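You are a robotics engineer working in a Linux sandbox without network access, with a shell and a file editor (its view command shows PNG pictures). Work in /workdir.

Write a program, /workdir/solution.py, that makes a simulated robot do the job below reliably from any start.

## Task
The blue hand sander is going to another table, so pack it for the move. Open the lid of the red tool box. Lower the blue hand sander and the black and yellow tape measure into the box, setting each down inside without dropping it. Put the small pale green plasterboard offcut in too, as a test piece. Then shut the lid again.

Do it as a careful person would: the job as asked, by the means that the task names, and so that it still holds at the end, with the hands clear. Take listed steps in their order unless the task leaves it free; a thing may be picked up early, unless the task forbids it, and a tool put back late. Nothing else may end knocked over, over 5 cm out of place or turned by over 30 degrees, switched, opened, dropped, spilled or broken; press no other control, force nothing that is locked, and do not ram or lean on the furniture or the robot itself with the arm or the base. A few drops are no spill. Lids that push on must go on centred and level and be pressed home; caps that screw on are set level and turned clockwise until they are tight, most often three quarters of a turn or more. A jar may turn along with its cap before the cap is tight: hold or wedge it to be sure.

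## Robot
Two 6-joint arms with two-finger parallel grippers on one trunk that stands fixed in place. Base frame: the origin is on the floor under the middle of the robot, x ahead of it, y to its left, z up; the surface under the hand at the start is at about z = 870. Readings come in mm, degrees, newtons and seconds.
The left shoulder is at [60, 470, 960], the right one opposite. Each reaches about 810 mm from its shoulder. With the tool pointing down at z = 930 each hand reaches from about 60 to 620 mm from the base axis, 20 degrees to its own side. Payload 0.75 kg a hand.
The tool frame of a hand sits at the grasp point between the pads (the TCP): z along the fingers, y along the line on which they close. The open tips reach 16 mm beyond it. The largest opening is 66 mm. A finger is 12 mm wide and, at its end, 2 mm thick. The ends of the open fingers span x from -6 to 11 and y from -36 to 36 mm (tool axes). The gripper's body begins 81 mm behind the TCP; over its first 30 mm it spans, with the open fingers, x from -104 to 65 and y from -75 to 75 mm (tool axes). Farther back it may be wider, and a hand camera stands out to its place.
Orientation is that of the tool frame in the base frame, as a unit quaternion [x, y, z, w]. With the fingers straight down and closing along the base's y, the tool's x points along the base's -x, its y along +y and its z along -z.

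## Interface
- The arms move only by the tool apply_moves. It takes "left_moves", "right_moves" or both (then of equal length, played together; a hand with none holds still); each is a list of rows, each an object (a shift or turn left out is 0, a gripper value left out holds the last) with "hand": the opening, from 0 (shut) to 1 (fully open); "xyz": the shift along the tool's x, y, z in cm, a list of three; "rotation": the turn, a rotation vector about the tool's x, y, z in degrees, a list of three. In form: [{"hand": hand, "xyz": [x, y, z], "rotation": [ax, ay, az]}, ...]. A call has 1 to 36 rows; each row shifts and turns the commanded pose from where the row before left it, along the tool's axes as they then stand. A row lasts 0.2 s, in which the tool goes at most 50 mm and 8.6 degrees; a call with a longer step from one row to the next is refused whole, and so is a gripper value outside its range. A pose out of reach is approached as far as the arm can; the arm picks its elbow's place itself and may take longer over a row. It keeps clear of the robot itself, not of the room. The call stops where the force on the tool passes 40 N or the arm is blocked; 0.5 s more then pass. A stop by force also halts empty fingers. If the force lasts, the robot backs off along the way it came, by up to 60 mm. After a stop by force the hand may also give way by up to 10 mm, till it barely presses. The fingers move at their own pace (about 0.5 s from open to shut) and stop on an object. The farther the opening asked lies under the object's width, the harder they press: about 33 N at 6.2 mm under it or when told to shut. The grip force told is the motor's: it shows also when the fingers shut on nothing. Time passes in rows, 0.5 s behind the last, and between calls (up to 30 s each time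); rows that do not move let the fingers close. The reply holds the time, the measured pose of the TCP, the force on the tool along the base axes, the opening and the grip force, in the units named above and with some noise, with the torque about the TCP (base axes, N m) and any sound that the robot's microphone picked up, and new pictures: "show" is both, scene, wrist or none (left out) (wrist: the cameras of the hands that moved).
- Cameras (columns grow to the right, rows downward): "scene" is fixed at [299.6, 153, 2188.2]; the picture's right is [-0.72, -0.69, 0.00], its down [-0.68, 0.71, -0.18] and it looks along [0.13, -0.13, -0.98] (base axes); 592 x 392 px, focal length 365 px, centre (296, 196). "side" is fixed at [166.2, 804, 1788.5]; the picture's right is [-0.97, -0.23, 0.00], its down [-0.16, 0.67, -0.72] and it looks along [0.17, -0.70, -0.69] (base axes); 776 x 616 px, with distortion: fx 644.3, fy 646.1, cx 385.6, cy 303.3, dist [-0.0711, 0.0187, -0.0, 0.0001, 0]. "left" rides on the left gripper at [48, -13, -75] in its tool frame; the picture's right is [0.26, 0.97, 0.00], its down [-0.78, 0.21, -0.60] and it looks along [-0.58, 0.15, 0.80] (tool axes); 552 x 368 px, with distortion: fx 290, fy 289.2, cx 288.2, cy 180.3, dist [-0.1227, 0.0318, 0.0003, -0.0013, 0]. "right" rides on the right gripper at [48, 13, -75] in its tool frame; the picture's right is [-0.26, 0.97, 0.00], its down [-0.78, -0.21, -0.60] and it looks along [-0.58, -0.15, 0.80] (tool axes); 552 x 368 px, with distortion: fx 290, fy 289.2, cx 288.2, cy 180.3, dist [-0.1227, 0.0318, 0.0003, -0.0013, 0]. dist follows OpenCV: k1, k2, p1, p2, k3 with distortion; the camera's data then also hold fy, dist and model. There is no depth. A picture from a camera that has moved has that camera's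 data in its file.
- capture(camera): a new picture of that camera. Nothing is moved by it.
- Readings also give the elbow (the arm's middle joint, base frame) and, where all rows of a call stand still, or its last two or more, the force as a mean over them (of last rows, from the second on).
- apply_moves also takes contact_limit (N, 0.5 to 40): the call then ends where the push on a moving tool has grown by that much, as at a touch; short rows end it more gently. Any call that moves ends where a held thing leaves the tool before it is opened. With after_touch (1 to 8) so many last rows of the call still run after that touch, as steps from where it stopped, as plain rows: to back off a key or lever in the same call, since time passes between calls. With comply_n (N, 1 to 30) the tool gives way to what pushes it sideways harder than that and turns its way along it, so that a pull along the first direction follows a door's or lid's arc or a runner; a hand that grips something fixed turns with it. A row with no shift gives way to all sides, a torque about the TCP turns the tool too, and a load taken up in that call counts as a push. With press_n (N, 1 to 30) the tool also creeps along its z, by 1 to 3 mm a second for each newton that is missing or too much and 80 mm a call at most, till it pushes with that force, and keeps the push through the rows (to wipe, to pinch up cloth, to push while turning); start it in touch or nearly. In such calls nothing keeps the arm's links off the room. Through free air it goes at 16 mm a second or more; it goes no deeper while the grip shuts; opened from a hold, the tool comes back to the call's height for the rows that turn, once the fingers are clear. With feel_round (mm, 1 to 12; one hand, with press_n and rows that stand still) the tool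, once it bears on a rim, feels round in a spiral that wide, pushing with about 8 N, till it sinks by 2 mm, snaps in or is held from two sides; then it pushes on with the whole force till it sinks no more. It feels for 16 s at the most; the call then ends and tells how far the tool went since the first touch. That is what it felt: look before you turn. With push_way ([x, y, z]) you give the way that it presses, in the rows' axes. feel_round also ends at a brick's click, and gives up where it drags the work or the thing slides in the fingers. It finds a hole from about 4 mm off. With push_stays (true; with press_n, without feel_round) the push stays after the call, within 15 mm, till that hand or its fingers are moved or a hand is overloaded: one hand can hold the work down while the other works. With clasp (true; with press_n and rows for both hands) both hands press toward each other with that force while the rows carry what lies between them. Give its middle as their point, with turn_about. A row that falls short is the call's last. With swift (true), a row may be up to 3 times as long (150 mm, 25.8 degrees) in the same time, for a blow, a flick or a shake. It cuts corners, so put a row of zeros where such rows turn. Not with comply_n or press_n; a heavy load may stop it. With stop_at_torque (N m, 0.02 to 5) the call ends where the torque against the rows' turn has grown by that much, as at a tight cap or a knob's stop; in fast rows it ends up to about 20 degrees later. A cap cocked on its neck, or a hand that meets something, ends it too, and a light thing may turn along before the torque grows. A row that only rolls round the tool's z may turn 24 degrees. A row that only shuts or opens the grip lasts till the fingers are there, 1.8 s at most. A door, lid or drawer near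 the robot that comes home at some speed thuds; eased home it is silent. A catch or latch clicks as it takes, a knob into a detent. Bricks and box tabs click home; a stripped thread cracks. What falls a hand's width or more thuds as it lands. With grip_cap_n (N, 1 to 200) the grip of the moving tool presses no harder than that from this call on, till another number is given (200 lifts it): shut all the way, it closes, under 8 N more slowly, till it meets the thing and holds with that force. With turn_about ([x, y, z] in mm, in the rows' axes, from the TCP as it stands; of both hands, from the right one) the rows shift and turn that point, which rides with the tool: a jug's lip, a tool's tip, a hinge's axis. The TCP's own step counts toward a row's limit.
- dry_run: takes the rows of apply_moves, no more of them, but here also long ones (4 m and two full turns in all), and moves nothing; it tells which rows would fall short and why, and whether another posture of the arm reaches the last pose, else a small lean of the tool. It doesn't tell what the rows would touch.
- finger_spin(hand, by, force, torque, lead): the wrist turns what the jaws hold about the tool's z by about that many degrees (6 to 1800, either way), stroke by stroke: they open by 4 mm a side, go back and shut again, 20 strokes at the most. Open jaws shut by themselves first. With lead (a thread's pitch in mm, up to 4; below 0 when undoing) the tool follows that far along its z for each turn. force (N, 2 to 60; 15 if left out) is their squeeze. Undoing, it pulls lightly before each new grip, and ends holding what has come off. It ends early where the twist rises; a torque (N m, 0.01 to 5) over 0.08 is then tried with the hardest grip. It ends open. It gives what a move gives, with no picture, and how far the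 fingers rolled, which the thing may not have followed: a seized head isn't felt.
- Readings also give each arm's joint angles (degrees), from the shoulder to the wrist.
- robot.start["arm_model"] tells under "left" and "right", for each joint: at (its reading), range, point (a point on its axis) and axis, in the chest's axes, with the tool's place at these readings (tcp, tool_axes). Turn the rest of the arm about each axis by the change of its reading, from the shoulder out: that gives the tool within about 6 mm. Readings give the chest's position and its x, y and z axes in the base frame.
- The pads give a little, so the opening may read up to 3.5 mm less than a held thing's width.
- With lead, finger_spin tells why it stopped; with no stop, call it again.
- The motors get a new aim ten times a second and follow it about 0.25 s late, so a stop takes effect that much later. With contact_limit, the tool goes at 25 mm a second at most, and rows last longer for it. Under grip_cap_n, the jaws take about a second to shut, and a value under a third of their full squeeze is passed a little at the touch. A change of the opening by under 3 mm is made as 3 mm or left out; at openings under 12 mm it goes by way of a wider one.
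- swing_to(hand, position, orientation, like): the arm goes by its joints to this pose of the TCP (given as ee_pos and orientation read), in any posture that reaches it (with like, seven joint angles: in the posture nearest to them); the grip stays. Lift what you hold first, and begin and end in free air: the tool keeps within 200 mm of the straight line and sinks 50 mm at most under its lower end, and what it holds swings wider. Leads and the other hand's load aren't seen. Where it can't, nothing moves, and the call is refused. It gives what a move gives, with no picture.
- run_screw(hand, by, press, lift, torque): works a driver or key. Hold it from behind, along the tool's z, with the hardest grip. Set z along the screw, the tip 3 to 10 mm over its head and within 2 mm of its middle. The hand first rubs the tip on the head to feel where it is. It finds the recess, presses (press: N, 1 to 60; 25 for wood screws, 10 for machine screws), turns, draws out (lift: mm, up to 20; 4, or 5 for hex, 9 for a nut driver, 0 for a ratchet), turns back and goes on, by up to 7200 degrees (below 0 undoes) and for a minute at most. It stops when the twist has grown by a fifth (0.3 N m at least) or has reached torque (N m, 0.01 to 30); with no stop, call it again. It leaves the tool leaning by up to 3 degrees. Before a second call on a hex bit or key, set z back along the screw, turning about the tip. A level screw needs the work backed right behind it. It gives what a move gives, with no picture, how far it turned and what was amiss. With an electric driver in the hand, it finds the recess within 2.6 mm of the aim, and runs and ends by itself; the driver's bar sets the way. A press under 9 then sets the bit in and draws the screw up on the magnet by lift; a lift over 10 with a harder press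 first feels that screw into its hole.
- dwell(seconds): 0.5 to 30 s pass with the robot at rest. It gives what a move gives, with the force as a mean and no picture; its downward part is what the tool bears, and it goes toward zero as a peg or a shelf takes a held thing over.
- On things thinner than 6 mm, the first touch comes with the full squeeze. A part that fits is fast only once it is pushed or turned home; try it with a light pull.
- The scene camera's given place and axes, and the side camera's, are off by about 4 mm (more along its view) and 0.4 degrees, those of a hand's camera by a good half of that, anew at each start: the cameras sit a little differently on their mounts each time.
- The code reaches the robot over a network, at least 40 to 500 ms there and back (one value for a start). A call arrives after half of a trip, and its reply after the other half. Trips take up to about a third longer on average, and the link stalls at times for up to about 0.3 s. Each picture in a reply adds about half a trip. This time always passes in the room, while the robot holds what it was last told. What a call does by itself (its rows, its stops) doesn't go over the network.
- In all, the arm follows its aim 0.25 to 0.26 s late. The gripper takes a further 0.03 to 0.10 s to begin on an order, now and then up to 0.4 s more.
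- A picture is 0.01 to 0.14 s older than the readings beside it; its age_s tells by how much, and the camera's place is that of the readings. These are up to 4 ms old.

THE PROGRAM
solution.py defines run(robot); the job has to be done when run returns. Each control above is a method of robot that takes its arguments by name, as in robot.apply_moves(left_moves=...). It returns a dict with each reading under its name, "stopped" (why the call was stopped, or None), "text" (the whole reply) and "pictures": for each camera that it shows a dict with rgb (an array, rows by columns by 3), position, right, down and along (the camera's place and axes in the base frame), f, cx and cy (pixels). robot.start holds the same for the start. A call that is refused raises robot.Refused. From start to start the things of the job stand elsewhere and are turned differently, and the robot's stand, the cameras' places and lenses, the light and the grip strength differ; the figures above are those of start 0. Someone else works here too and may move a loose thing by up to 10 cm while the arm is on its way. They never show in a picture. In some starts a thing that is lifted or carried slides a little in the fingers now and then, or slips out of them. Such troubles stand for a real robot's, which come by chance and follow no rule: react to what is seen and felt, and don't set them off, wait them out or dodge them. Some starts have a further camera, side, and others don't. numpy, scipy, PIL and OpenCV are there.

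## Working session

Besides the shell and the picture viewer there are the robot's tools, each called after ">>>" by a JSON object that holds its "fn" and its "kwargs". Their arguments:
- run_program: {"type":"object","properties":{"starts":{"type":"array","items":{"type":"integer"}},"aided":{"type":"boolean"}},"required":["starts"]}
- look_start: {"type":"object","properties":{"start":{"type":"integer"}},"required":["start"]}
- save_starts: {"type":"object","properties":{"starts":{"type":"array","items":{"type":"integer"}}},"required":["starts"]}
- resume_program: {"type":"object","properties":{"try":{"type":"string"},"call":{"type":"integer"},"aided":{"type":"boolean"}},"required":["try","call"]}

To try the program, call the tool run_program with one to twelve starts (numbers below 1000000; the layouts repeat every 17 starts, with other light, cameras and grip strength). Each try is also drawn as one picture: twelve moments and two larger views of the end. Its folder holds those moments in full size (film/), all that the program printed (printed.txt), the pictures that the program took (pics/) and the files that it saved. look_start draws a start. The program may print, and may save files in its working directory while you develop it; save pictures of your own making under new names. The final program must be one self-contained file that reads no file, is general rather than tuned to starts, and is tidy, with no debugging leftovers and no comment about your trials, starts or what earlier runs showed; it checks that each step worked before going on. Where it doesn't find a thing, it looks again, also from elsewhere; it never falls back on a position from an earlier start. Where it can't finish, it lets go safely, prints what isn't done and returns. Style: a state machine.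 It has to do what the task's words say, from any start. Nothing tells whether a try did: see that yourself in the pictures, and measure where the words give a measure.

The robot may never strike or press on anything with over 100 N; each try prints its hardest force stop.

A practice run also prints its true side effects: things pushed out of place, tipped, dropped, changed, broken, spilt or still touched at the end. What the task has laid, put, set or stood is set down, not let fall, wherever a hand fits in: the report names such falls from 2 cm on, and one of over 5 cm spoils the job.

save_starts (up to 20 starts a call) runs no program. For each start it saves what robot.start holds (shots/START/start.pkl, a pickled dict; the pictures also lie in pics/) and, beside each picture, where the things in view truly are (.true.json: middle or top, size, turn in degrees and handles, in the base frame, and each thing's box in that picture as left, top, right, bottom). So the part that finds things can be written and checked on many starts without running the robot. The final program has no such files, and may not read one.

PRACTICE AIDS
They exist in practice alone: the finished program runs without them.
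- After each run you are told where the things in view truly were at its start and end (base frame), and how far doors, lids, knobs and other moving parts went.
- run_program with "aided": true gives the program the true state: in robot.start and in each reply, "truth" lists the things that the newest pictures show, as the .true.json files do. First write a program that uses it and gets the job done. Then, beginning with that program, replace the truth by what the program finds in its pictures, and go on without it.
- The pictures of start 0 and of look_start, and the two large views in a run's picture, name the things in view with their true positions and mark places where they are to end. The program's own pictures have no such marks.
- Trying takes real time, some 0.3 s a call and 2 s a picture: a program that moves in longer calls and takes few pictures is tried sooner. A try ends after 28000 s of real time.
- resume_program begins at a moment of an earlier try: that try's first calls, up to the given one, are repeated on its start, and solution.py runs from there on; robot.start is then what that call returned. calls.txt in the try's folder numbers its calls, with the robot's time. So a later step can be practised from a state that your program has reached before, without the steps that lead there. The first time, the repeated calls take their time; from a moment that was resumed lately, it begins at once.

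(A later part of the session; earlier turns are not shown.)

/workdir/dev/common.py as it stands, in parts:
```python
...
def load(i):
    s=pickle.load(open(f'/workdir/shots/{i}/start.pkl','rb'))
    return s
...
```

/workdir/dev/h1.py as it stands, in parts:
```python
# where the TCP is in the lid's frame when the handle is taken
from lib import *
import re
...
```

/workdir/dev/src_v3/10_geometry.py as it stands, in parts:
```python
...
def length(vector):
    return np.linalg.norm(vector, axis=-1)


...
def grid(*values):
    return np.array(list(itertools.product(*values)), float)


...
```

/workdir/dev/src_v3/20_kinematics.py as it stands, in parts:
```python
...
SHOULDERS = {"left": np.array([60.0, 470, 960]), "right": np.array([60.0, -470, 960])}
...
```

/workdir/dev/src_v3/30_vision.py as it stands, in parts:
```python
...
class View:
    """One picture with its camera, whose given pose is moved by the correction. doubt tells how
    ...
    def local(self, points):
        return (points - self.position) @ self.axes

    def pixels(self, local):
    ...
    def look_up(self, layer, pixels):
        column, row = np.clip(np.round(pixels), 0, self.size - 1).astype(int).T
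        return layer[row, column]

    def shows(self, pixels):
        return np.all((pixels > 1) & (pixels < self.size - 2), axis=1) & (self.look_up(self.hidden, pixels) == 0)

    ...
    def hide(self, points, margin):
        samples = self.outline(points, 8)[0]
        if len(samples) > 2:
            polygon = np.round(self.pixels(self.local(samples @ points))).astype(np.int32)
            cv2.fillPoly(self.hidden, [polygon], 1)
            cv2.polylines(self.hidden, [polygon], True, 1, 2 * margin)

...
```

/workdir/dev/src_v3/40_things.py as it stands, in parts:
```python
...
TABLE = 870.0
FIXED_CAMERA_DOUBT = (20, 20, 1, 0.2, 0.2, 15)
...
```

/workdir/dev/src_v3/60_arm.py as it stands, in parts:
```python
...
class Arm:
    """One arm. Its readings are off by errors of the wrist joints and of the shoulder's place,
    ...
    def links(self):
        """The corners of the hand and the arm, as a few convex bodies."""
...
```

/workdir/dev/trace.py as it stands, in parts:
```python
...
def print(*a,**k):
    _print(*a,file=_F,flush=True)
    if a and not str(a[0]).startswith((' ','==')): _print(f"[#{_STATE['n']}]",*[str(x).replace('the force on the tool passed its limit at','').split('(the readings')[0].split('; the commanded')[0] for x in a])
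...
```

>>> {"fn": "run_program", "kwargs": {"starts": [8007,188,189,190,191,192,193,194,195,196,200,203], "aided": true}}

```text
start 8007: the program ran to its end; ended at 378 s after 196 calls; force stops 0; side effects: none; picture: runs/044_start8007/film.png
truly, at the start (base frame, mm): fitter's tool box lid middle [464.0, -23.0, 1037.0], turned to -0.0 degrees (shut 0.0, open 105.0); hand sander middle [462.0, 330.0, 911.0], turned -107.0 degrees; fitter's tool box middle [465.0, -23.0, 931.0], turned -109.0 degrees; tape measure middle [443.0, -432.0, 903.0], turned -113.0 degrees; plasterboard offcut middle [655.0, -442.0, 880.0], turned -29.0 degrees; steel pipe middle [577.0, 522.0, 902.0], turned -90.0 degrees
truly, at the end (base frame, mm): fitter's tool box lid middle [467.0, -23.0, 1037.0], turned to -0.0 degrees (shut 0.0, open 105.0); hand sander middle [458.0, 67.0, 915.0], turned -110.0 degrees; fitter's tool box middle [468.0, -23.0, 931.0], turned -109.0 degrees; tape measure middle [498.0, -58.0, 907.0], turned -155.0 degrees; plasterboard offcut middle [443.0, -145.0, 880.0], turned -95.0 degrees; steel pipe middle [577.0, 522.0, 902.0], turned -90.0 degrees
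truly, parts that move: fitter's tool box lid turns from 0 (shut) to 105 (open) degrees: -0 at the start, -0 to 105 on the way, -0 at the end
[#196] the sander, the tape measure and the offcut are in the box, and its lid is shut
rss 164 raise_lid pick set_down pick set_down pick set_down take_open_lid finish t=377.6

start 188: the program ran to its end; ended at 384 s after 232 calls; force stops 0; side effects: none; picture: runs/044_start188/film.png
truly, at the start (base frame, mm): fitter's tool box lid middle [448.0, 41.0, 1037.0], turned to -0.0 degrees (shut 0.0, open 105.0); hand sander middle [462.0, 420.0, 911.0], turned 142.0 degrees; fitter's tool box middle [449.0, 41.0, 931.0], turned -85.0 degrees; tape measure middle [538.0, -342.0, 903.0], turned 75.0 degrees; plasterboard offcut middle [643.0, -345.0, 880.0], turned -106.0 degrees; steel pipe middle [527.0, 572.0, 902.0], turned -90.0 degrees
truly, at the end (base frame, mm): fitter's tool box lid middle [455.0, 43.0, 1037.0], turned to -0.0 degrees (shut 0.0, open 105.0); hand sander middle [413.0, 125.0, 915.0], turned 98.0 degrees; fitter's tool box middle [456.0, 43.0, 931.0], turned -83.0 degrees; tape measure middle [501.0, 22.0, 907.0], turned 67.0 degrees; plasterboard offcut middle [458.0, -74.0, 880.0], turned 52.0 degrees; steel pipe middle [527.0, 572.0, 902.0], turned -90.0 degrees
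truly, parts that move: fitter's tool box lid turns from 0 (shut) to 105 (open) degrees: -0 at the start, -0 to 105 on the way, -0 at the end
[#232] the sander, the tape measure and the offcut are in the box, and its lid is shut
rss 166 pick set_down raise_lid pick set_down pick set_down pick set_down take_open_lid finish t=383.5

start 189: the program ran to its end; ended at 361 s after 232 calls; force stops 0; side effects: none; picture: runs/044_start189/film.png
truly, at the start (base frame, mm): fitter's tool box lid middle [418.0, -46.0, 1037.0], turned to -0.0 degrees (shut 0.0, open 105.0); hand sander middle [390.0, 271.0, 911.0], turned 173.0 degrees; fitter's tool box middle [419.0, -46.0, 931.0], turned -91.0 degrees; tape measure middle [502.0, -336.0, 903.0], turned 57.0 degrees; plasterboard offcut middle [617.0, -373.0, 880.0], turned 143.0 degrees; steel pipe middle [527.0, 522.0, 902.0], turned -90.0 degrees
truly, at the end (base frame, mm): fitter's tool box lid middle [425.0, -50.0, 1037.0], turned to -0.0 degrees (shut 0.0, open 105.0); hand sander middle [396.0, 38.0, 915.0], turned 87.0 degrees; fitter's tool box middle [426.0, -50.0, 931.0], turned -93.0 degrees; tape measure middle [462.0, -84.0, 907.0], turned 55.0 degrees; plasterboard offcut middle [403.0, -169.0, 880.0], turned -123.0 degrees; steel pipe middle [527.0, 522.0, 902.0], turned -90.0 degrees
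truly, parts that move: fitter's tool box lid turns from 0 (shut) to 105 (open) degrees: -0 at the start, -0 to 105 on the way, -0 at the end
[#232] the sander, the tape measure and the offcut are in the box, and its lid is shut
rss 163 raise_lid pick set_down pick set_down pick set_down pick set_down take_open_lid finish t=361.1

start 190: the program ran to its end; ended at 504 s after 276 calls; force stops 0; side effects: steel pipe was pushed out of place; picture: runs/044_start190/film.png
truly, at the start (base frame, mm): fitter's tool box lid middle [419.0, 10.0, 1037.0], turned to -0.0 degrees (shut 0.0, open 105.0); hand sander middle [449.0, 328.0, 911.0], turned -174.0 degrees; fitter's tool box middle [420.0, 10.0, 931.0], turned -82.0 degrees; tape measure middle [335.0, -369.0, 903.0], turned -72.0 degrees; plasterboard offcut middle [672.0, -339.0, 880.0], turned -68.0 degrees; steel pipe middle [527.0, 522.0, 902.0], turned -90.0 degrees
truly, at the end (base frame, mm): fitter's tool box lid middle [431.0, 12.0, 1037.0], turned to -0.0 degrees (shut 0.0, open 105.0); hand sander middle [388.0, 94.0, 915.0], turned 100.0 degrees; fitter's tool box middle [432.0, 12.0, 931.0], turned -80.0 degrees; tape measure middle [477.0, -12.0, 907.0], turned 54.0 degrees; plasterboard offcut middle [440.0, -103.0, 880.0], turned 54.0 degrees; steel pipe middle [527.0, 547.0, 902.0], turned -91.0 degrees
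truly, parts that move: fitter's tool box lid turns from 0 (shut) to 105 (open) degrees: -0 at the start, -0 to 105 on the way, -0 at the end
[#69] pick: the hand sander is not where it was expected
[#102] set_down: something is in the way of the hand sander
[#108] set_down: something is in the way of the hand sander
[#276] the sander, the tape measure and the offcut are in the box, and its lid is shut
rss 175 drag raise_lid pick recover pick set_down recover set_down recover set_down pick set_down pick set_down pick set_down take_open_lid finish t=503.4

start 191: the program ran to its end; ended at 366 s after 235 calls; force stops 0; side effects: none; picture: runs/044_start191/film.png
truly, at the start (base frame, mm): fitter's tool box lid middle [411.0, -89.0, 1037.0], turned to -0.0 degrees (shut 0.0, open 105.0); hand sander middle [391.0, 343.0, 911.0], turned -21.0 degrees; fitter's tool box middle [412.0, -89.0, 931.0], turned -87.0 degrees; tape measure middle [383.0, -456.0, 903.0], turned -154.0 degrees; plasterboard offcut middle [624.0, -307.0, 880.0], turned -107.0 degrees; steel pipe middle [527.0, 472.0, 902.0], turned -90.0 degrees
truly, at the end (base frame, mm): fitter's tool box lid middle [425.0, -82.0, 1037.0], turned to -0.0 degrees (shut 0.0, open 105.0); hand sander middle [390.0, 2.0, 915.0], turned -87.0 degrees; fitter's tool box middle [426.0, -82.0, 931.0], turned -87.0 degrees; tape measure middle [463.0, -106.0, 907.0], turned -133.0 degrees; plasterboard offcut middle [421.0, -196.0, 880.0], turned -117.0 degrees; steel pipe middle [527.0, 472.0, 902.0], turned -90.0 degrees
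truly, parts that move: fitter's tool box lid turns from 0 (shut) to 105 (open) degrees: -0 at the start, -0 to 105 on the way, -0 at the end
[#235] the sander, the tape measure and the offcut are in the box, and its lid is shut
rss 170 pick set_down raise_lid pick set_down pick set_down pick set_down take_open_lid finish t=366.2

start 192: the program ran to its end; ended at 460 s after 246 calls; force stops 0; side effects: none; picture: runs/044_start192/film.png
truly, at the start (base frame, mm): fitter's tool box lid middle [438.0, -90.0, 1037.0], turned to -0.0 degrees (shut 0.0, open 105.0); hand sander middle [417.0, 277.0, 911.0], turned 139.0 degrees; fitter's tool box middle [439.0, -90.0, 931.0], turned -79.0 degrees; tape measure middle [542.0, -366.0, 903.0], turned -41.0 degrees; plasterboard offcut middle [665.0, -301.0, 880.0], turned 2.0 degrees; steel pipe middle [527.0, 472.0, 902.0], turned -90.0 degrees
truly, at the end (base frame, mm): fitter's tool box lid middle [451.0, -84.0, 1037.0], turned to -0.0 degrees (shut 0.0, open 105.0); hand sander middle [407.0, 1.0, 915.0], turned 100.0 degrees; fitter's tool box middle [452.0, -84.0, 931.0], turned -81.0 degrees; tape measure middle [494.0, -108.0, 907.0], turned -111.0 degrees; plasterboard offcut middle [466.0, -193.0, 880.0], turned 69.0 degrees; steel pipe middle [527.0, 472.0, 902.0], turned -90.0 degrees
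truly, parts that move: fitter's tool box lid turns from 0 (shut) to 105 (open) degrees: -0 at the start, -0 to 105 on the way, -0 at the end
[#246] the sander, the tape measure and the offcut are in the box, and its lid is shut
rss 179 drag drag raise_lid pick set_down pick set_down pick set_down take_open_lid finish t=459.9

start 193: the program ran to its end; ended at 379 s after 208 calls; force stops 0; side effects: none; picture: runs/044_start193/film.png
truly, at the start (base frame, mm): fitter's tool box lid middle [469.0, -70.0, 1037.0], turned to -0.0 degrees (shut 0.0, open 105.0); hand sander middle [442.0, 225.0, 911.0], turned -16.0 degrees; fitter's tool box middle [470.0, -70.0, 931.0], turned -90.0 degrees; tape measure middle [442.0, -454.0, 903.0], turned -83.0 degrees; plasterboard offcut middle [639.0, -328.0, 880.0], turned -7.0 degrees; steel pipe middle [527.0, 472.0, 902.0], turned -90.0 degrees
truly, at the end (base frame, mm): fitter's tool box lid middle [473.0, -73.0, 1037.0], turned to -0.0 degrees (shut 0.0, open 105.0); hand sander middle [450.0, 5.0, 915.0], turned -92.0 degrees; fitter's tool box middle [474.0, -73.0, 931.0], turned -92.0 degrees; tape measure middle [509.0, -109.0, 907.0], turned 43.0 degrees; plasterboard offcut middle [456.0, -189.0, 880.0], turned 43.0 degrees; steel pipe middle [527.0, 472.0, 902.0], turned -90.0 degrees
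truly, parts that move: fitter's tool box lid turns from 0 (shut) to 105 (open) degrees: -0 at the start, -0 to 105 on the way, -0 at the end
[#208] the sander, the tape measure and the offcut are in the box, and its lid is shut
rss 170 drag raise_lid pick set_down pick set_down pick set_down take_open_lid finish t=378.9

start 194: the program ran to its end; ended at 392 s after 238 calls; force stops 0; side effects: none; picture: runs/044_start194/film.png
truly, at the start (base frame, mm): fitter's tool box lid middle [372.0, -100.0, 1037.0], turned to -0.0 degrees (shut 0.0, open 105.0); hand sander middle [359.0, 277.0, 911.0], turned 45.0 degrees; fitter's tool box middle [373.0, -100.0, 931.0], turned -89.0 degrees; tape measure middle [293.0, -348.0, 903.0], turned 26.0 degrees; plasterboard offcut middle [650.0, -468.0, 880.0], turned 27.0 degrees; steel pipe middle [477.0, 472.0, 902.0], turned -90.0 degrees
truly, at the end (base frame, mm): fitter's tool box lid middle [377.0, -103.0, 1037.0], turned to -0.0 degrees (shut 0.0, open 105.0); hand sander middle [336.0, -22.0, 915.0], turned -90.0 degrees; fitter's tool box middle [378.0, -103.0, 931.0], turned -90.0 degrees; tape measure middle [417.0, -133.0, 907.0], turned 44.0 degrees; plasterboard offcut middle [396.0, -235.0, 880.0], turned -75.0 degrees; steel pipe middle [477.0, 472.0, 902.0], turned -90.0 degrees
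truly, parts that move: fitter's tool box lid turns from 0 (shut) to 105 (open) degrees: -0 at the start, -0 to 105 on the way, -0 at the end
[#51] approach: the hand sander is not where it was expected
[#238] the sander, the tape measure and the offcut are in the box, and its lid is shut
rss 182 raise_lid recover pick set_down pick set_down pick set_down pick set_down take_open_lid finish t=392.0

start 195: the program ran to its end; ended at 443 s after 231 calls; force stops 0; side effects: none; picture: runs/044_start195/film.png
truly, at the start (base frame, mm): fitter's tool box lid middle [401.0, -1.0, 1037.0], turned to -0.0 degrees (shut 0.0, open 105.0); hand sander middle [395.0, 401.0, 911.0], turned -62.0 degrees; fitter's tool box middle [402.0, -1.0, 931.0], turned -81.0 degrees; tape measure middle [493.0, -399.0, 903.0], turned -18.0 degrees; plasterboard offcut middle [654.0, -355.0, 880.0], turned -46.0 degrees; steel pipe middle [527.0, 572.0, 902.0], turned -90.0 degrees
truly, at the end (base frame, mm): fitter's tool box lid middle [403.0, -2.0, 1037.0], turned to -0.0 degrees (shut 0.0, open 105.0); hand sander middle [352.0, 75.0, 915.0], turned -79.0 degrees; fitter's tool box middle [404.0, -2.0, 931.0], turned -80.0 degrees; tape measure middle [445.0, -25.0, 907.0], turned 54.0 degrees; plasterboard offcut middle [413.0, -121.0, 880.0], turned -110.0 degrees; steel pipe middle [527.0, 572.0, 902.0], turned -90.0 degrees
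truly, parts that move: fitter's tool box lid turns from 0 (shut) to 105 (open) degrees: -0 at the start, -0 to 105 on the way, -0 at the end
[#231] the sander, the tape measure and the offcut are in the box, and its lid is shut
rss 179 pick set_down raise_lid pick set_down pick set_down pick set_down take_open_lid finish t=441.9

start 196: the program ran to its end; ended at 428 s after 241 calls; force stops 0; side effects: none; picture: runs/044_start196/film.png
truly, at the start (base frame, mm): fitter's tool box lid middle [370.0, -119.0, 1037.0], turned to -0.0 degrees (shut 0.0, open 105.0); hand sander middle [388.0, 211.0, 911.0], turned -172.0 degrees; fitter's tool box middle [371.0, -119.0, 931.0], turned -104.0 degrees; tape measure middle [326.0, -495.0, 903.0], turned -92.0 degrees; plasterboard offcut middle [598.0, -311.0, 880.0], turned 77.0 degrees; steel pipe middle [477.0, 472.0, 902.0], turned -90.0 degrees
truly, at the end (base frame, mm): fitter's tool box lid middle [380.0, -120.0, 1037.0], turned to -0.0 degrees (shut 0.0, open 105.0); hand sander middle [371.0, -28.0, 915.0], turned -105.0 degrees; fitter's tool box middle [381.0, -120.0, 931.0], turned -104.0 degrees; plasterboard offcut middle [340.0, -233.0, 880.0], turned 44.0 degrees; steel pipe middle [477.0, 472.0, 902.0], turned -90.0 degrees
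truly, parts that move: fitter's tool box lid turns from 0 (shut) to 105 (open) degrees: -0 at the start, -0 to 105 on the way, -0 at the end
[#241] the sander, the tape measure and the offcut are in the box, and its lid is shut
rss 183 pick set_down raise_lid pick set_down pick set_down pick set_down take_open_lid finish t=427.5

start 200: the program ran to its end; ended at 496 s after 250 calls; force stops 0; side effects: none; picture: runs/044_start200/film.png
truly, at the start (base frame, mm): fitter's tool box lid middle [361.0, -42.0, 1037.0], turned to -0.0 degrees (shut 0.0, open 105.0); hand sander middle [433.0, 289.0, 911.0], turned 38.0 degrees; fitter's tool box middle [362.0, -42.0, 931.0], turned -84.0 degrees; tape measure middle [552.0, -418.0, 903.0], turned -109.0 degrees; plasterboard offcut middle [724.0, -358.0, 880.0], turned 158.0 degrees; steel pipe middle [527.0, 472.0, 902.0], turned -90.0 degrees
truly, at the end (base frame, mm): fitter's tool box lid middle [376.0, -32.0, 1037.0], turned to -0.0 degrees (shut 0.0, open 105.0); hand sander middle [344.0, 56.0, 915.0], turned -84.0 degrees; fitter's tool box middle [377.0, -32.0, 931.0], turned -85.0 degrees; tape measure middle [423.0, -52.0, 907.0], turned -131.0 degrees; plasterboard offcut middle [373.0, -151.0, 880.0], turned -116.0 degrees; steel pipe middle [527.0, 472.0, 902.0], turned -90.0 degrees
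truly, parts that move: fitter's tool box lid turns from 0 (shut) to 105 (open) degrees: -0 at the start, -0 to 105 on the way, -0 at the end
[#160] pick: the plasterboard offcut is not where it was expected
[#250] the sander, the tape measure and the offcut are in the box, and its lid is shut
rss 173 pick set_down raise_lid pick set_down pick set_down pick recover pick set_down take_open_lid finish t=494.9

start 203: the program ran to its end; ended at 363 s after 209 calls; force stops 0; side effects: none; picture: runs/044_start203/film.png
truly, at the start (base frame, mm): fitter's tool box lid middle [464.0, -73.0, 1037.0], turned to -0.0 degrees (shut 0.0, open 105.0); hand sander middle [503.0, 276.0, 911.0], turned 17.0 degrees; fitter's tool box middle [465.0, -73.0, 931.0], turned -88.0 degrees; tape measure middle [391.0, -465.0, 903.0], turned 0.0 degrees; plasterboard offcut middle [719.0, -457.0, 880.0], turned -62.0 degrees; steel pipe middle [577.0, 422.0, 902.0], turned -90.0 degrees
truly, at the end (base frame, mm): fitter's tool box lid middle [472.0, -75.0, 1037.0], turned to -0.0 degrees (shut 0.0, open 105.0); hand sander middle [440.0, 4.0, 915.0], turned -90.0 degrees; fitter's tool box middle [473.0, -75.0, 931.0], turned -89.0 degrees; tape measure middle [508.0, -100.0, 907.0], turned 45.0 degrees; plasterboard offcut middle [462.0, -189.0, 880.0], turned -118.0 degrees; steel pipe middle [577.0, 422.0, 902.0], turned -90.0 degrees
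truly, parts that move: fitter's tool box lid turns from 0 (shut) to 105 (open) degrees: -0 at the start, -0 to 105 on the way, -0 at the end
[#209] the sander, the tape measure and the offcut are in the box, and its lid is shut
rss 167 drag raise_lid pick set_down pick set_down pick set_down take_open_lid finish t=363.2
```

```bash
cd /workdir; python3 dev/audit.py 'runs/044*'; awk '/== pick #6/,/== survey #12[0-9]/' runs/044_start190/trace.txt | cut -c1-190 | head -110
```

```text
12 runs; box shift [ 8. 16. 18.]
== pick #66
   #67 t146 l pick n2 p[454. 327. 977.] e[ 1.3 -1.7  2.3] r0.7 lag5.5 g66.0 F[2 0 6]
   #68 t146 l settle<pick n1 p[451. 328. 973.] e[-1.7 -0.7 -0.8] r0.7 lag4.4 g66.0 F[-2  0  3]
  #69 sight the hand sander is not where it was expected [451. 328. 867.] -174.3 q0.54 m77 x[-32.5  -2.4  -2.4   1.    0.2  11.7]
pick: the hand sander is not where it was expected
== recover #69
   #70 t148 l wait<recover n2 p[451. 328. 972.] e[-2.4 -0.1 -1.8] r0.9 lag3.5 g66.0 F[-4  1  3]
   #71 t150 r wait<recover n2 p[ 300. -470. 1161.] e[-0.9 -0.3  2.9] r0.4 lag-2.9 g65.6 F[ 4  1 -2]
   #72 t151 l grip<recover n2 p[451. 329. 972.] e[-2.5  0.1 -2.3] r1.0 lag3.0 g66.0 F[-3  0  2]
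   #73 t154 l back_off<recover n9 p[ 453.  329. 1007.] e[-0.3  0.3 -2.7] r0.3 lag-14.9 g66.0 F[ 2 -1 -8]
   #74 t155 l grip<recover n2 p[ 453.  329. 1007.] e[-0.1  0.3 -2.2] r0.2 lag-14.4 g66.0 F[ 2 -1 -6]
   #75 t156 r grip<recover n2 p[ 300. -470. 1162.] e[-1.3 -0.2  3.7] r0.5 lag-2.1 g65.6 F[4 0 0]
   #76 t157 r grip<recover n2 p[ 300. -470. 1162.] e[-1.3 -0.3  3.8] r0.5 lag-2.0 g65.6 F[4 0 1]
== survey #76
   #77 t160 l travel<park n12 p[ 301.  471. 1157.] e[ 0.8  0.6 -1.1] r0.7 lag-3.0 g66.0 F[10 -1  8]
  #78 box True [427.  16. 870.] 10.4 105.0 q0.68 m147 x[-1.9 -0.3 -0.1 -0.  -0.  -0.   0. ]
   hand sander True [492. 279. 870.] -173.7 False
   tape measure True [ 339. -369.  870.] 104.9 False
   plasterboard offcut True [ 572. -363.  870.] -69.9 False
== decide #78
  no move for hand sander True 13.0
  move hand sander False 5.0 tilt 30 joints [-13.  32.  78. -32.  63.  -6.] spot [440. 460. 870.] -150.0
== approach #78
   #79 t166 l travel<approach n12 p[480. 310. 994.] e[-0.2 -1.4 -1.6] r0.5 lag2.6 g66.0 F[-2  1  3]
  #80 sight 8.707656768118264 [487. 275. 863.] -174.5 q0.58 m129 x[12.5 -0.7 -6.4  1.4  0.1  0.6]
   #81 t168 l travel<approach n1 p[477. 307. 988.] e[ 1.  -0.8 -1.5] r0.6 lag1.3 g66.0 F[5 1 6]
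  #82 sight 0.4809897056106147 [488. 275. 863.] -174.5 q0.75 m124 x[12.8 -1.4 -6.5  1.4  0.1  0.7]
== pick #82
   #83 t170 l pick n2 p[489. 294. 969.] e[ 1.4 -0.8  3.9] r0.7 lag-0.2 g66.0 F[-14   4  -1]
   #84 t171 l settle<pick n1 p[490. 293. 966.] e[ 2.3 -1.1  1.1] r0.8 lag0.4 g66.0 F[-11   1  -1]
   #85 t172 l settle<pick n1 p[485. 294. 963.] e[-2.2 -0.7 -2.3] r0.8 lag2.3 g66.0 F[3 0 3]
   #86 t173 l settle<pick n1 p[485. 294. 962.] e[-2.2 -0.5 -2.6] r0.8 lag0.0 g66.0 F[-2  1  2]
   #87 t174 l settle<pick n1 p[486. 295. 962.] e[-1.6  0.3 -2.8] r0.5 lag-2.4 g66.0 F[-8  1 -1]
  #88 sight 0.9039671281067572 [487. 274. 863.] -174.4 q0.72 m134 x[ 0.4  1.3 -0.5  2.  -0.6  0.1]
   #89 t176 l grip<pick n2 p[487. 295. 962.] e[-0.2  0.2 -2.7] r0.2 lag-2.4 g52.0 F[-4  1  0]
   #90 t177 l pick n1 p[496. 293. 962.] e[0.1 2.  3.3] r0.3 lag0.0 g52.0 F[-14   3  -1]
   #91 t178 l settle<pick n1 p[497. 292. 960.] e[1.4 0.5 2. ] r0.6 lag1.6 g52.0 F[-8  3  2]
   #92 t179 l settle<pick n1 p[495. 290. 958.] e[-0.4 -0.7  0. ] r0.4 lag1.5 g52.0 F[-10   2   0]
   #93 t181 l pick n5 p[500. 274. 930.] e[ 2.1 -0.1  1.9] r0.4 lag3.9 g52.0 F[2 0 6]
   #94 t182 l grip<pick n2 p[500. 273. 930.] e[ 2.2 -1.2  1.8] r0.6 lag3.8 g26.0 F[ 5 -1 10]
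   #95 t185 l pick n7 p[496. 275. 988.] e[-1.4  0.8 -9.7] r1.6 lag-23.1 g26.0 F[  1  -1 -11]
== carry #95
  #96 box True [426.  16. 870.] 10.4 105.0 q0.68 m140 x[ 3.8 -4.4  0.  -0.  -0.   0.4 -0.2]
   #97 t190 l travel<carry n16 p[451. 462. 991.] e[ 1.6 -1.5 -4.7] r0.5 lag-6.2 g26.0 F[15  2  3]
== set_down #97
   #98 t191 l set_down n2 p[451. 461. 981.] e[ 1.3 -2.4  5.8] r0.8 lag8.2 g26.0 F[ 2 -1 11]
   #99 t192 l settle<set_down n1 p[448. 465. 972.] e[-0.9  1.7 -3.3] r0.3 lag4.7 g25.9 F[1 0 6]
   #100 t194 l land<set_down n4 p[453. 463. 960.] e[ 3.1 -0.5 10.9] r1.7 lag15.3 g25.7 F[ 4  2 20]
   #101 t195 l land<set_down n1 p[454. 463. 960.] e[ 4.3 -0.6 13.9] r2.1 lag18.3 g25.6 F[ 2  0 22]
   #102 t196 l relax<land n1 p[454. 463. 960.] e[ 0.2 -0.3 -0.1] r0.2 lag4.7 g25.5 F[ 4  1 10]
set_down: something is in the way of the hand sander
== recover #102
   #103 t197 l wait<recover n2 p[454. 463. 960.] e[ 0.1 -0.3 -0.1] r0.2 lag4.7 g25.5 F[3 1 8]
   #104 t198 r wait<recover n2 p[ 298. -470. 1164.] e[-2.7 -0.3  5.4] r0.7 lag-0.4 g65.6 F[ 1 -1  0]
   #105 t201 l back_off<recover n7 p[453. 464. 968.] e[-0.7  1.1 -1.7] r0.7 lag-15.0 g25.5 F[  2   0 -11]
== carry #105
  #106 box True [426.  17. 870.] 10.4 105.0 q0.70 m151 x[ 2.4  0.8  0.1  0.  -0.  -0.  -0.2]
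   #107 t204 l travel<carry n9 p[392. 578. 998.] e[ 2.3 -6.2  2.7] r0.9 lag-6.6 g25.5 F[ 2 -4 -4]
== set_down #107
   #108 t206 l set_down n2 p[394. 585. 987.] e[ 4.5  1.8 11.7] r2.7 lag15.3 g25.4 F[ 3  2 21]
set_down: something is in the way of the hand sander
== recover #108
   #109 t207 l wait<recover n2 p[394. 586. 986.] e[ 4.6  2.7 11.1] r2.8 lag14.7 g25.1 F[ 4  4 21]
   #110 t208 r wait<recover n2 p[ 298. -470. 1164.] e[-2.8 -0.2  5.8] r0.8 lag-0.0 g65.6 F[2 1 1]
== carry #110
  #111 box True [426.  17. 870.] 10.4 105.0 q0.70 m151 x[-0.1  0.   0.1  0.  -0.  -0.   0. ]
   #112 t215 l travel<carry n25 p[497. 273. 986.] e[-0.3 -0.4 -2.4] r0.5 lag1.7 g25.0 F[2 0 4]
== set_down #112
   #113 t216 l set_down n2 p[497. 273. 967.] e[-0.2 -1.  -0.6] r0.4 lag1.3 g25.0 F[ 2 -1  3]
   #114 t218 l land<set_down n4 p[497. 273. 942.] e[-0.6 -1.2 -0. ] r0.0 lag1.3 g25.0 F[2 0 4]
   #115 t218 l land<set_down n1 p[498. 273. 939.] e[ 0.1 -0.7 -0.2] r0.2 lag1.0 g25.0 F[ 2 -1  4]
   #116 t220 l land<set_down n1 p[498. 273. 937.] e[ 0.4 -0.9  0.5] r0.1 lag1.8 g25.0 F[2 0 4]
   #117 t221 l land<set_down n1 p[498. 273. 933.] e[ 0.7 -0.8  0.1] r0.2 lag1.3 g25.0 F[3 0 4]
   #118 t222 l land<set_down n1 p[498. 273. 930.] e[ 0.1 -0.7  0.1] r0.2 lag1.3 g25.0 F[2 0 4]
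   #119 t223 l land<set_down n1 p[497. 273. 928.] e[ 0.  -0.4  0.8] r0.1 lag2.0 g25.0 F[1 0 5]
   #120 t224 l land<set_down n1 p[498. 273. 926.] e[ 0.7 -0.8  2.3] r0.2 lag3.4 g25.0 F[2 0 6]
   #121 t225 l land<set_down n1 p[498. 273. 926.] e[ 0.9 -1.   5.1] r0.4 lag6.2 g25.0 F[ 2  1 10]
   #122 t226 l land<set_down n1 p[499. 272. 926.] e[ 1.9 -1.6  7.8] r1.0 lag8.8 g25.0 F[-1  1  8]
   #123 t227 l relax<land n1 p[499. 272. 926.] e[ 0.  -0.1 -0.1] r0.2 lag1.1 g25.0 F[-2  1  4]
   #124 t228 l grip<set_down n2 p[499. 272. 926.] e[ 0.  -0.2 -0.3] r0.2 lag0.9 g48.0 F[-1  0  4]
   #125 t231 l set_down n8 p[495. 292. 995.] e[-1.1  0.5 -3. ] r0.9 lag-18.6 g48.0 F[ 2 -1 -9]
   #126 t232 l grip<set_down n2 p[495. 293. 996.] e[-0.5  1.4 -2.2] r0.8 lag-17.8 g66.0 F[ 6 -1 -6]
== survey #126
```

View /workdir/runs/044_start190/film.png

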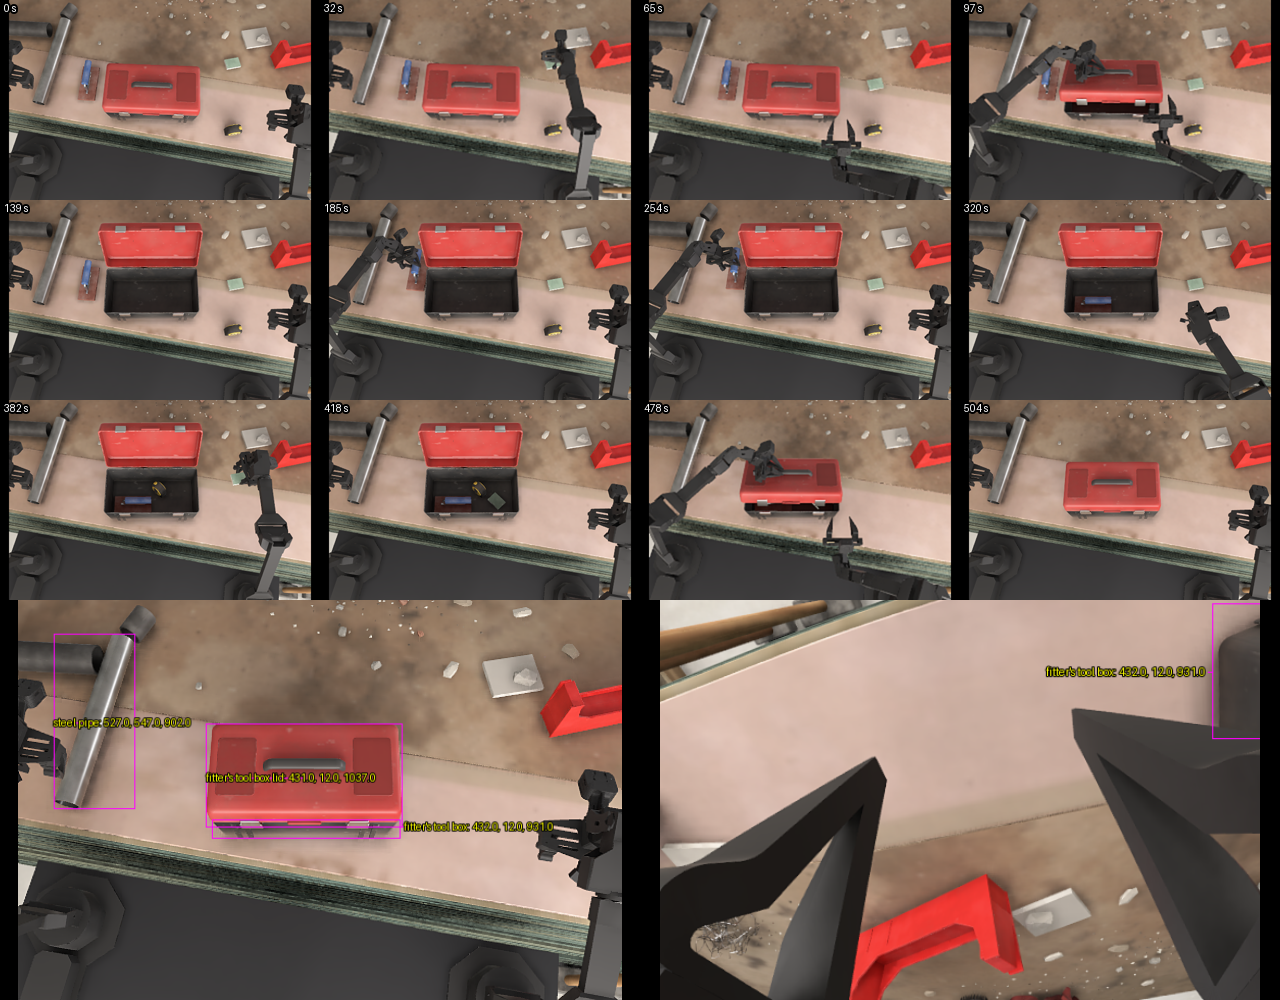

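```bash
cd /workdir/dev && cat > g1.py <<'EOF'
# start scenes of many runs
from lib import *
out={}
for d in sorted(glob.glob('../runs/0[1-4]*')):
    if not os.path.exists(d+'/log.pkl') or d.split('start')[1] in out: continue
    try: st,log=pickle.load(open(d+'/log.pkl','rb'))
    except Exception as e: continue
    if 'truth' not in st or st['clock']>0: continue
    out[d.split('start')[1]]=st
pickle.dump(out,open('/tmp/starts.pkl','wb')); print(len(out))
EOF
sed -i 's/^from lib import \*/from lib import *\nimport os/' g1.py; python3 g1.py; cat > g2.py <<'EOF'
from lib import *
S=pickle.load(open('/tmp/starts.pkl','rb'))
keys=list(S)[int(sys.argv[1])::int(sys.argv[2])][:12]; ims=[]
xs,ys=np.arange(900,200,-4),np.arange(800,-800,-4); P=grid(xs,ys,(TABLE+20,))
for k in keys:
    st=S[k]
    class R: start=st
    v=View(st['pictures']['scene'],np.eye(4),FIXED_CAMERA_DOUBT)
    for s in SHOULDERS:
        for l in Arm(R,s).links(): v.hide(l,1)
    px=v.pixels(v.local(P)); rgb=v.look_up(v.rgb,px); ok=v.shows(px)
    r,g,b=rgb.T; m=np.log((r+10)/(b+10))
    a=np.where(ok[:,None],rgb,(0,0,120)).reshape(len(xs),len(ys),3)
    c=np.where(ok[:,None],np.clip(128+(m-np.median(m[ok]))[:,None]*400,0,255)*np.ones(3),(0,0,120)).reshape(len(xs),len(ys),3)
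    ims.append(np.hstack([a,c]))
im=np.vstack([np.hstack(ims[i:i+2]) for i in range(0,12,2)]).astype(np.uint8); cv2.imwrite('../view/a.png',im[:,:,::-1]); print(keys)
EOF
python3 g2.py 0 15
```

```text
197
['0', '16', '28', '45', '60', '75', '90', '105', '120', '135', '150', '165']
```

View /workdir/view/a.png

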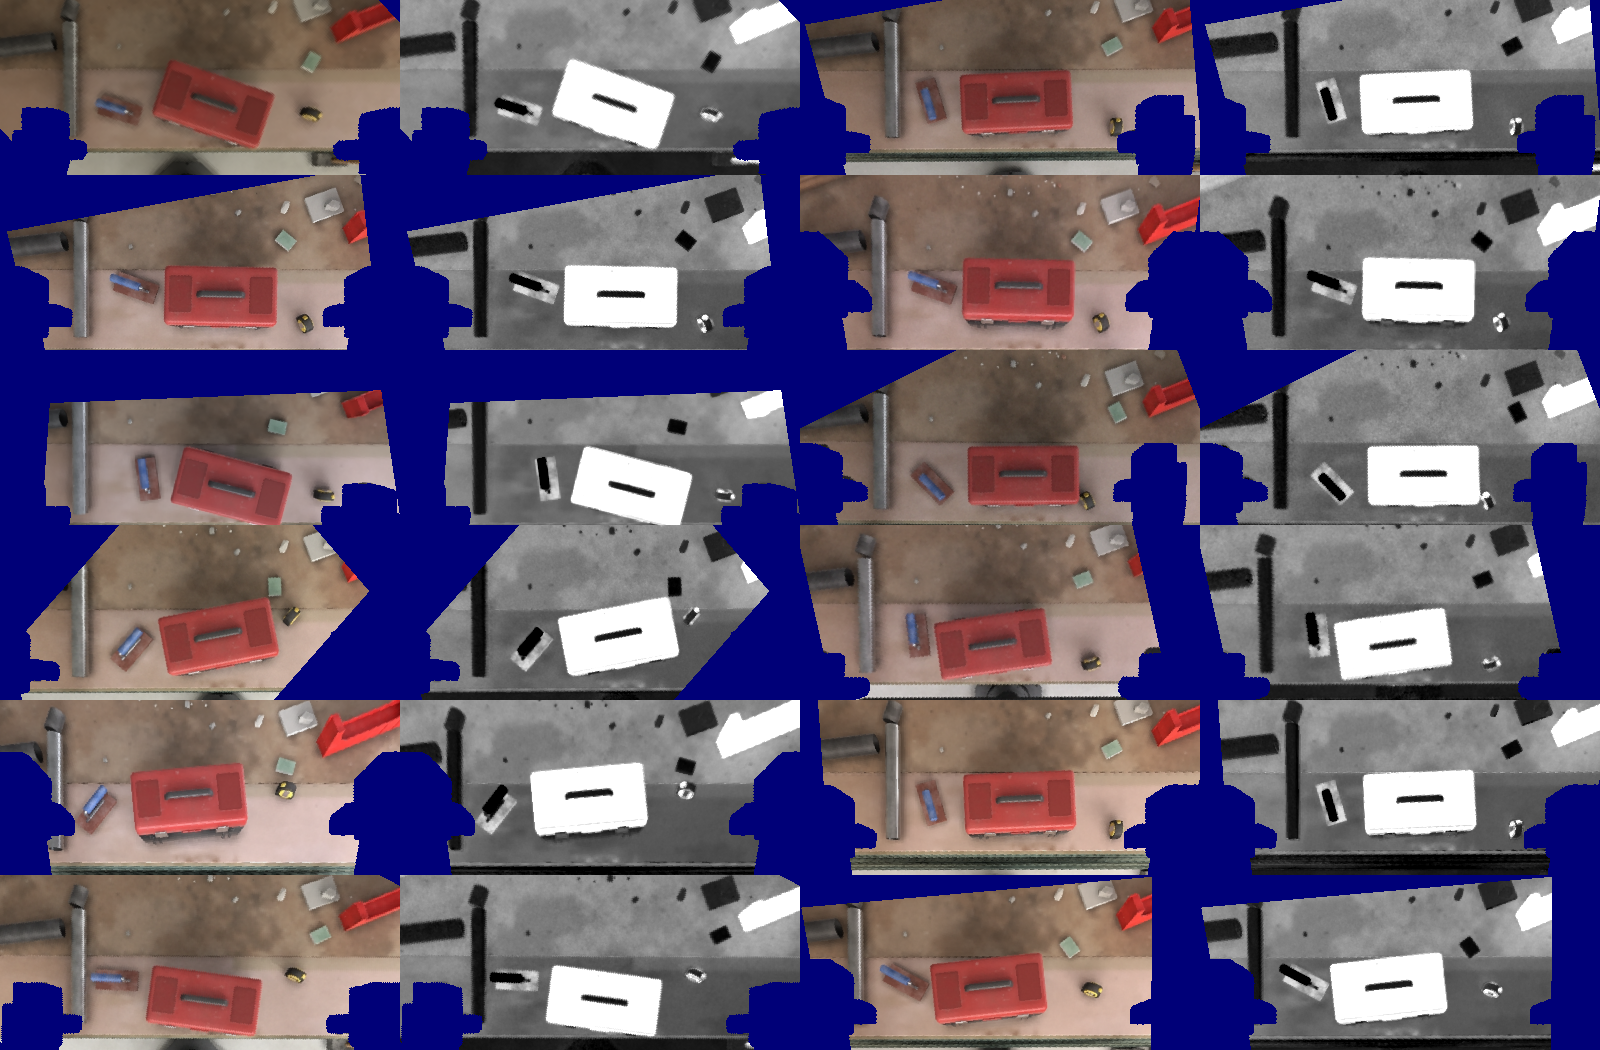

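```bash
cd /workdir/dev && cat > g3.py <<'EOF'
from lib import *
S=pickle.load(open('/tmp/starts.pkl','rb'))
P=grid(range(300,621,10),range(-700,701,10),(TABLE+25,)); out=[]
for k,st in S.items():
    class R: start=st
    v=View(st['pictures']['scene'],np.eye(4),FIXED_CAMERA_DOUBT)
    for s in SHOULDERS:
        for l in Arm(R,s).links(): v.hide(l,1)
    t={x['name']:x for x in st['truth']}
    if 'steel pipe' not in t: continue
    px,py,_=t['steel pipe']['centre']
    pix=v.pixels(v.local(P)); r,g,b=v.look_up(v.rgb,pix).T; ok=v.shows(pix); m=np.log((r+5)/(b+5))
    free=np.ones(len(P),bool)
    for n in ('hand sander','tape measure','plasterboard offcut'):
        if n in t: free&=length(P[:,:2]-t[n]['centre'][:2])>(130 if n[0]=='h' else 70)
    free&=np.abs(P[:,1]-t["fitter's tool box"]['centre'][1])>290
    pipe=ok&(np.abs(P[:,1]-py)<18)&(P[:,0]>px-200)
    bare=ok&free&(P[:,1]<py-55)&(P[:,0]>px-220)&(P[:,0]<px+60)
    if pipe.sum()<5 or bare.sum()<20: print(k,pipe.sum(),bare.sum()); continue
    ref=np.median(m[ok]); ref2=np.percentile(m[ok],30)
    out.append([ref,ref2,*np.percentile(m[pipe],[50,90]),*np.percentile(m[bare],[2,50])])
A=np.array(out); print(len(A))
for nm,ref in (('abs',0*A[:,0]),('median',A[:,0]),('p30',A[:,1])):
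    print(nm,'pipe50 pipe90 bare2 bare50'); print(np.percentile(A[:,2:]-ref[:,None],[0,5,50,95,100],axis=0))
print(np.percentile(A[:,4]-A[:,3],[0,5,50]))
EOF
python3 g3.py
```

```text
11 3 722
98 2 767
157 2 927
159 0 695
193
abs pipe50 pipe90 bare2 bare50
[[-0.13 -0.11  0.02  0.05]
 [-0.04 -0.01  0.11  0.16]
 [ 0.04  0.08  0.19  0.23]
 [ 0.12  0.25  0.26  0.3 ]
 [ 0.23  0.36  0.36  0.41]]
median pipe50 pipe90 bare2 bare50
[[-0.31 -0.3  -0.23 -0.1 ]
 [-0.29 -0.28 -0.14 -0.09]
 [-0.25 -0.23 -0.1  -0.07]
 [-0.21 -0.05 -0.07 -0.03]
 [-0.1   0.02 -0.06 -0.02]]
p30 pipe50 pipe90 bare2 bare50
[[-0.24 -0.23 -0.16 -0.03]
 [-0.22 -0.21 -0.06 -0.02]
 [-0.2  -0.18 -0.04 -0.01]
 [-0.17  0.   -0.03  0.01]
 [-0.06  0.05 -0.02  0.02]]
[-0.1  -0.05  0.13]
```

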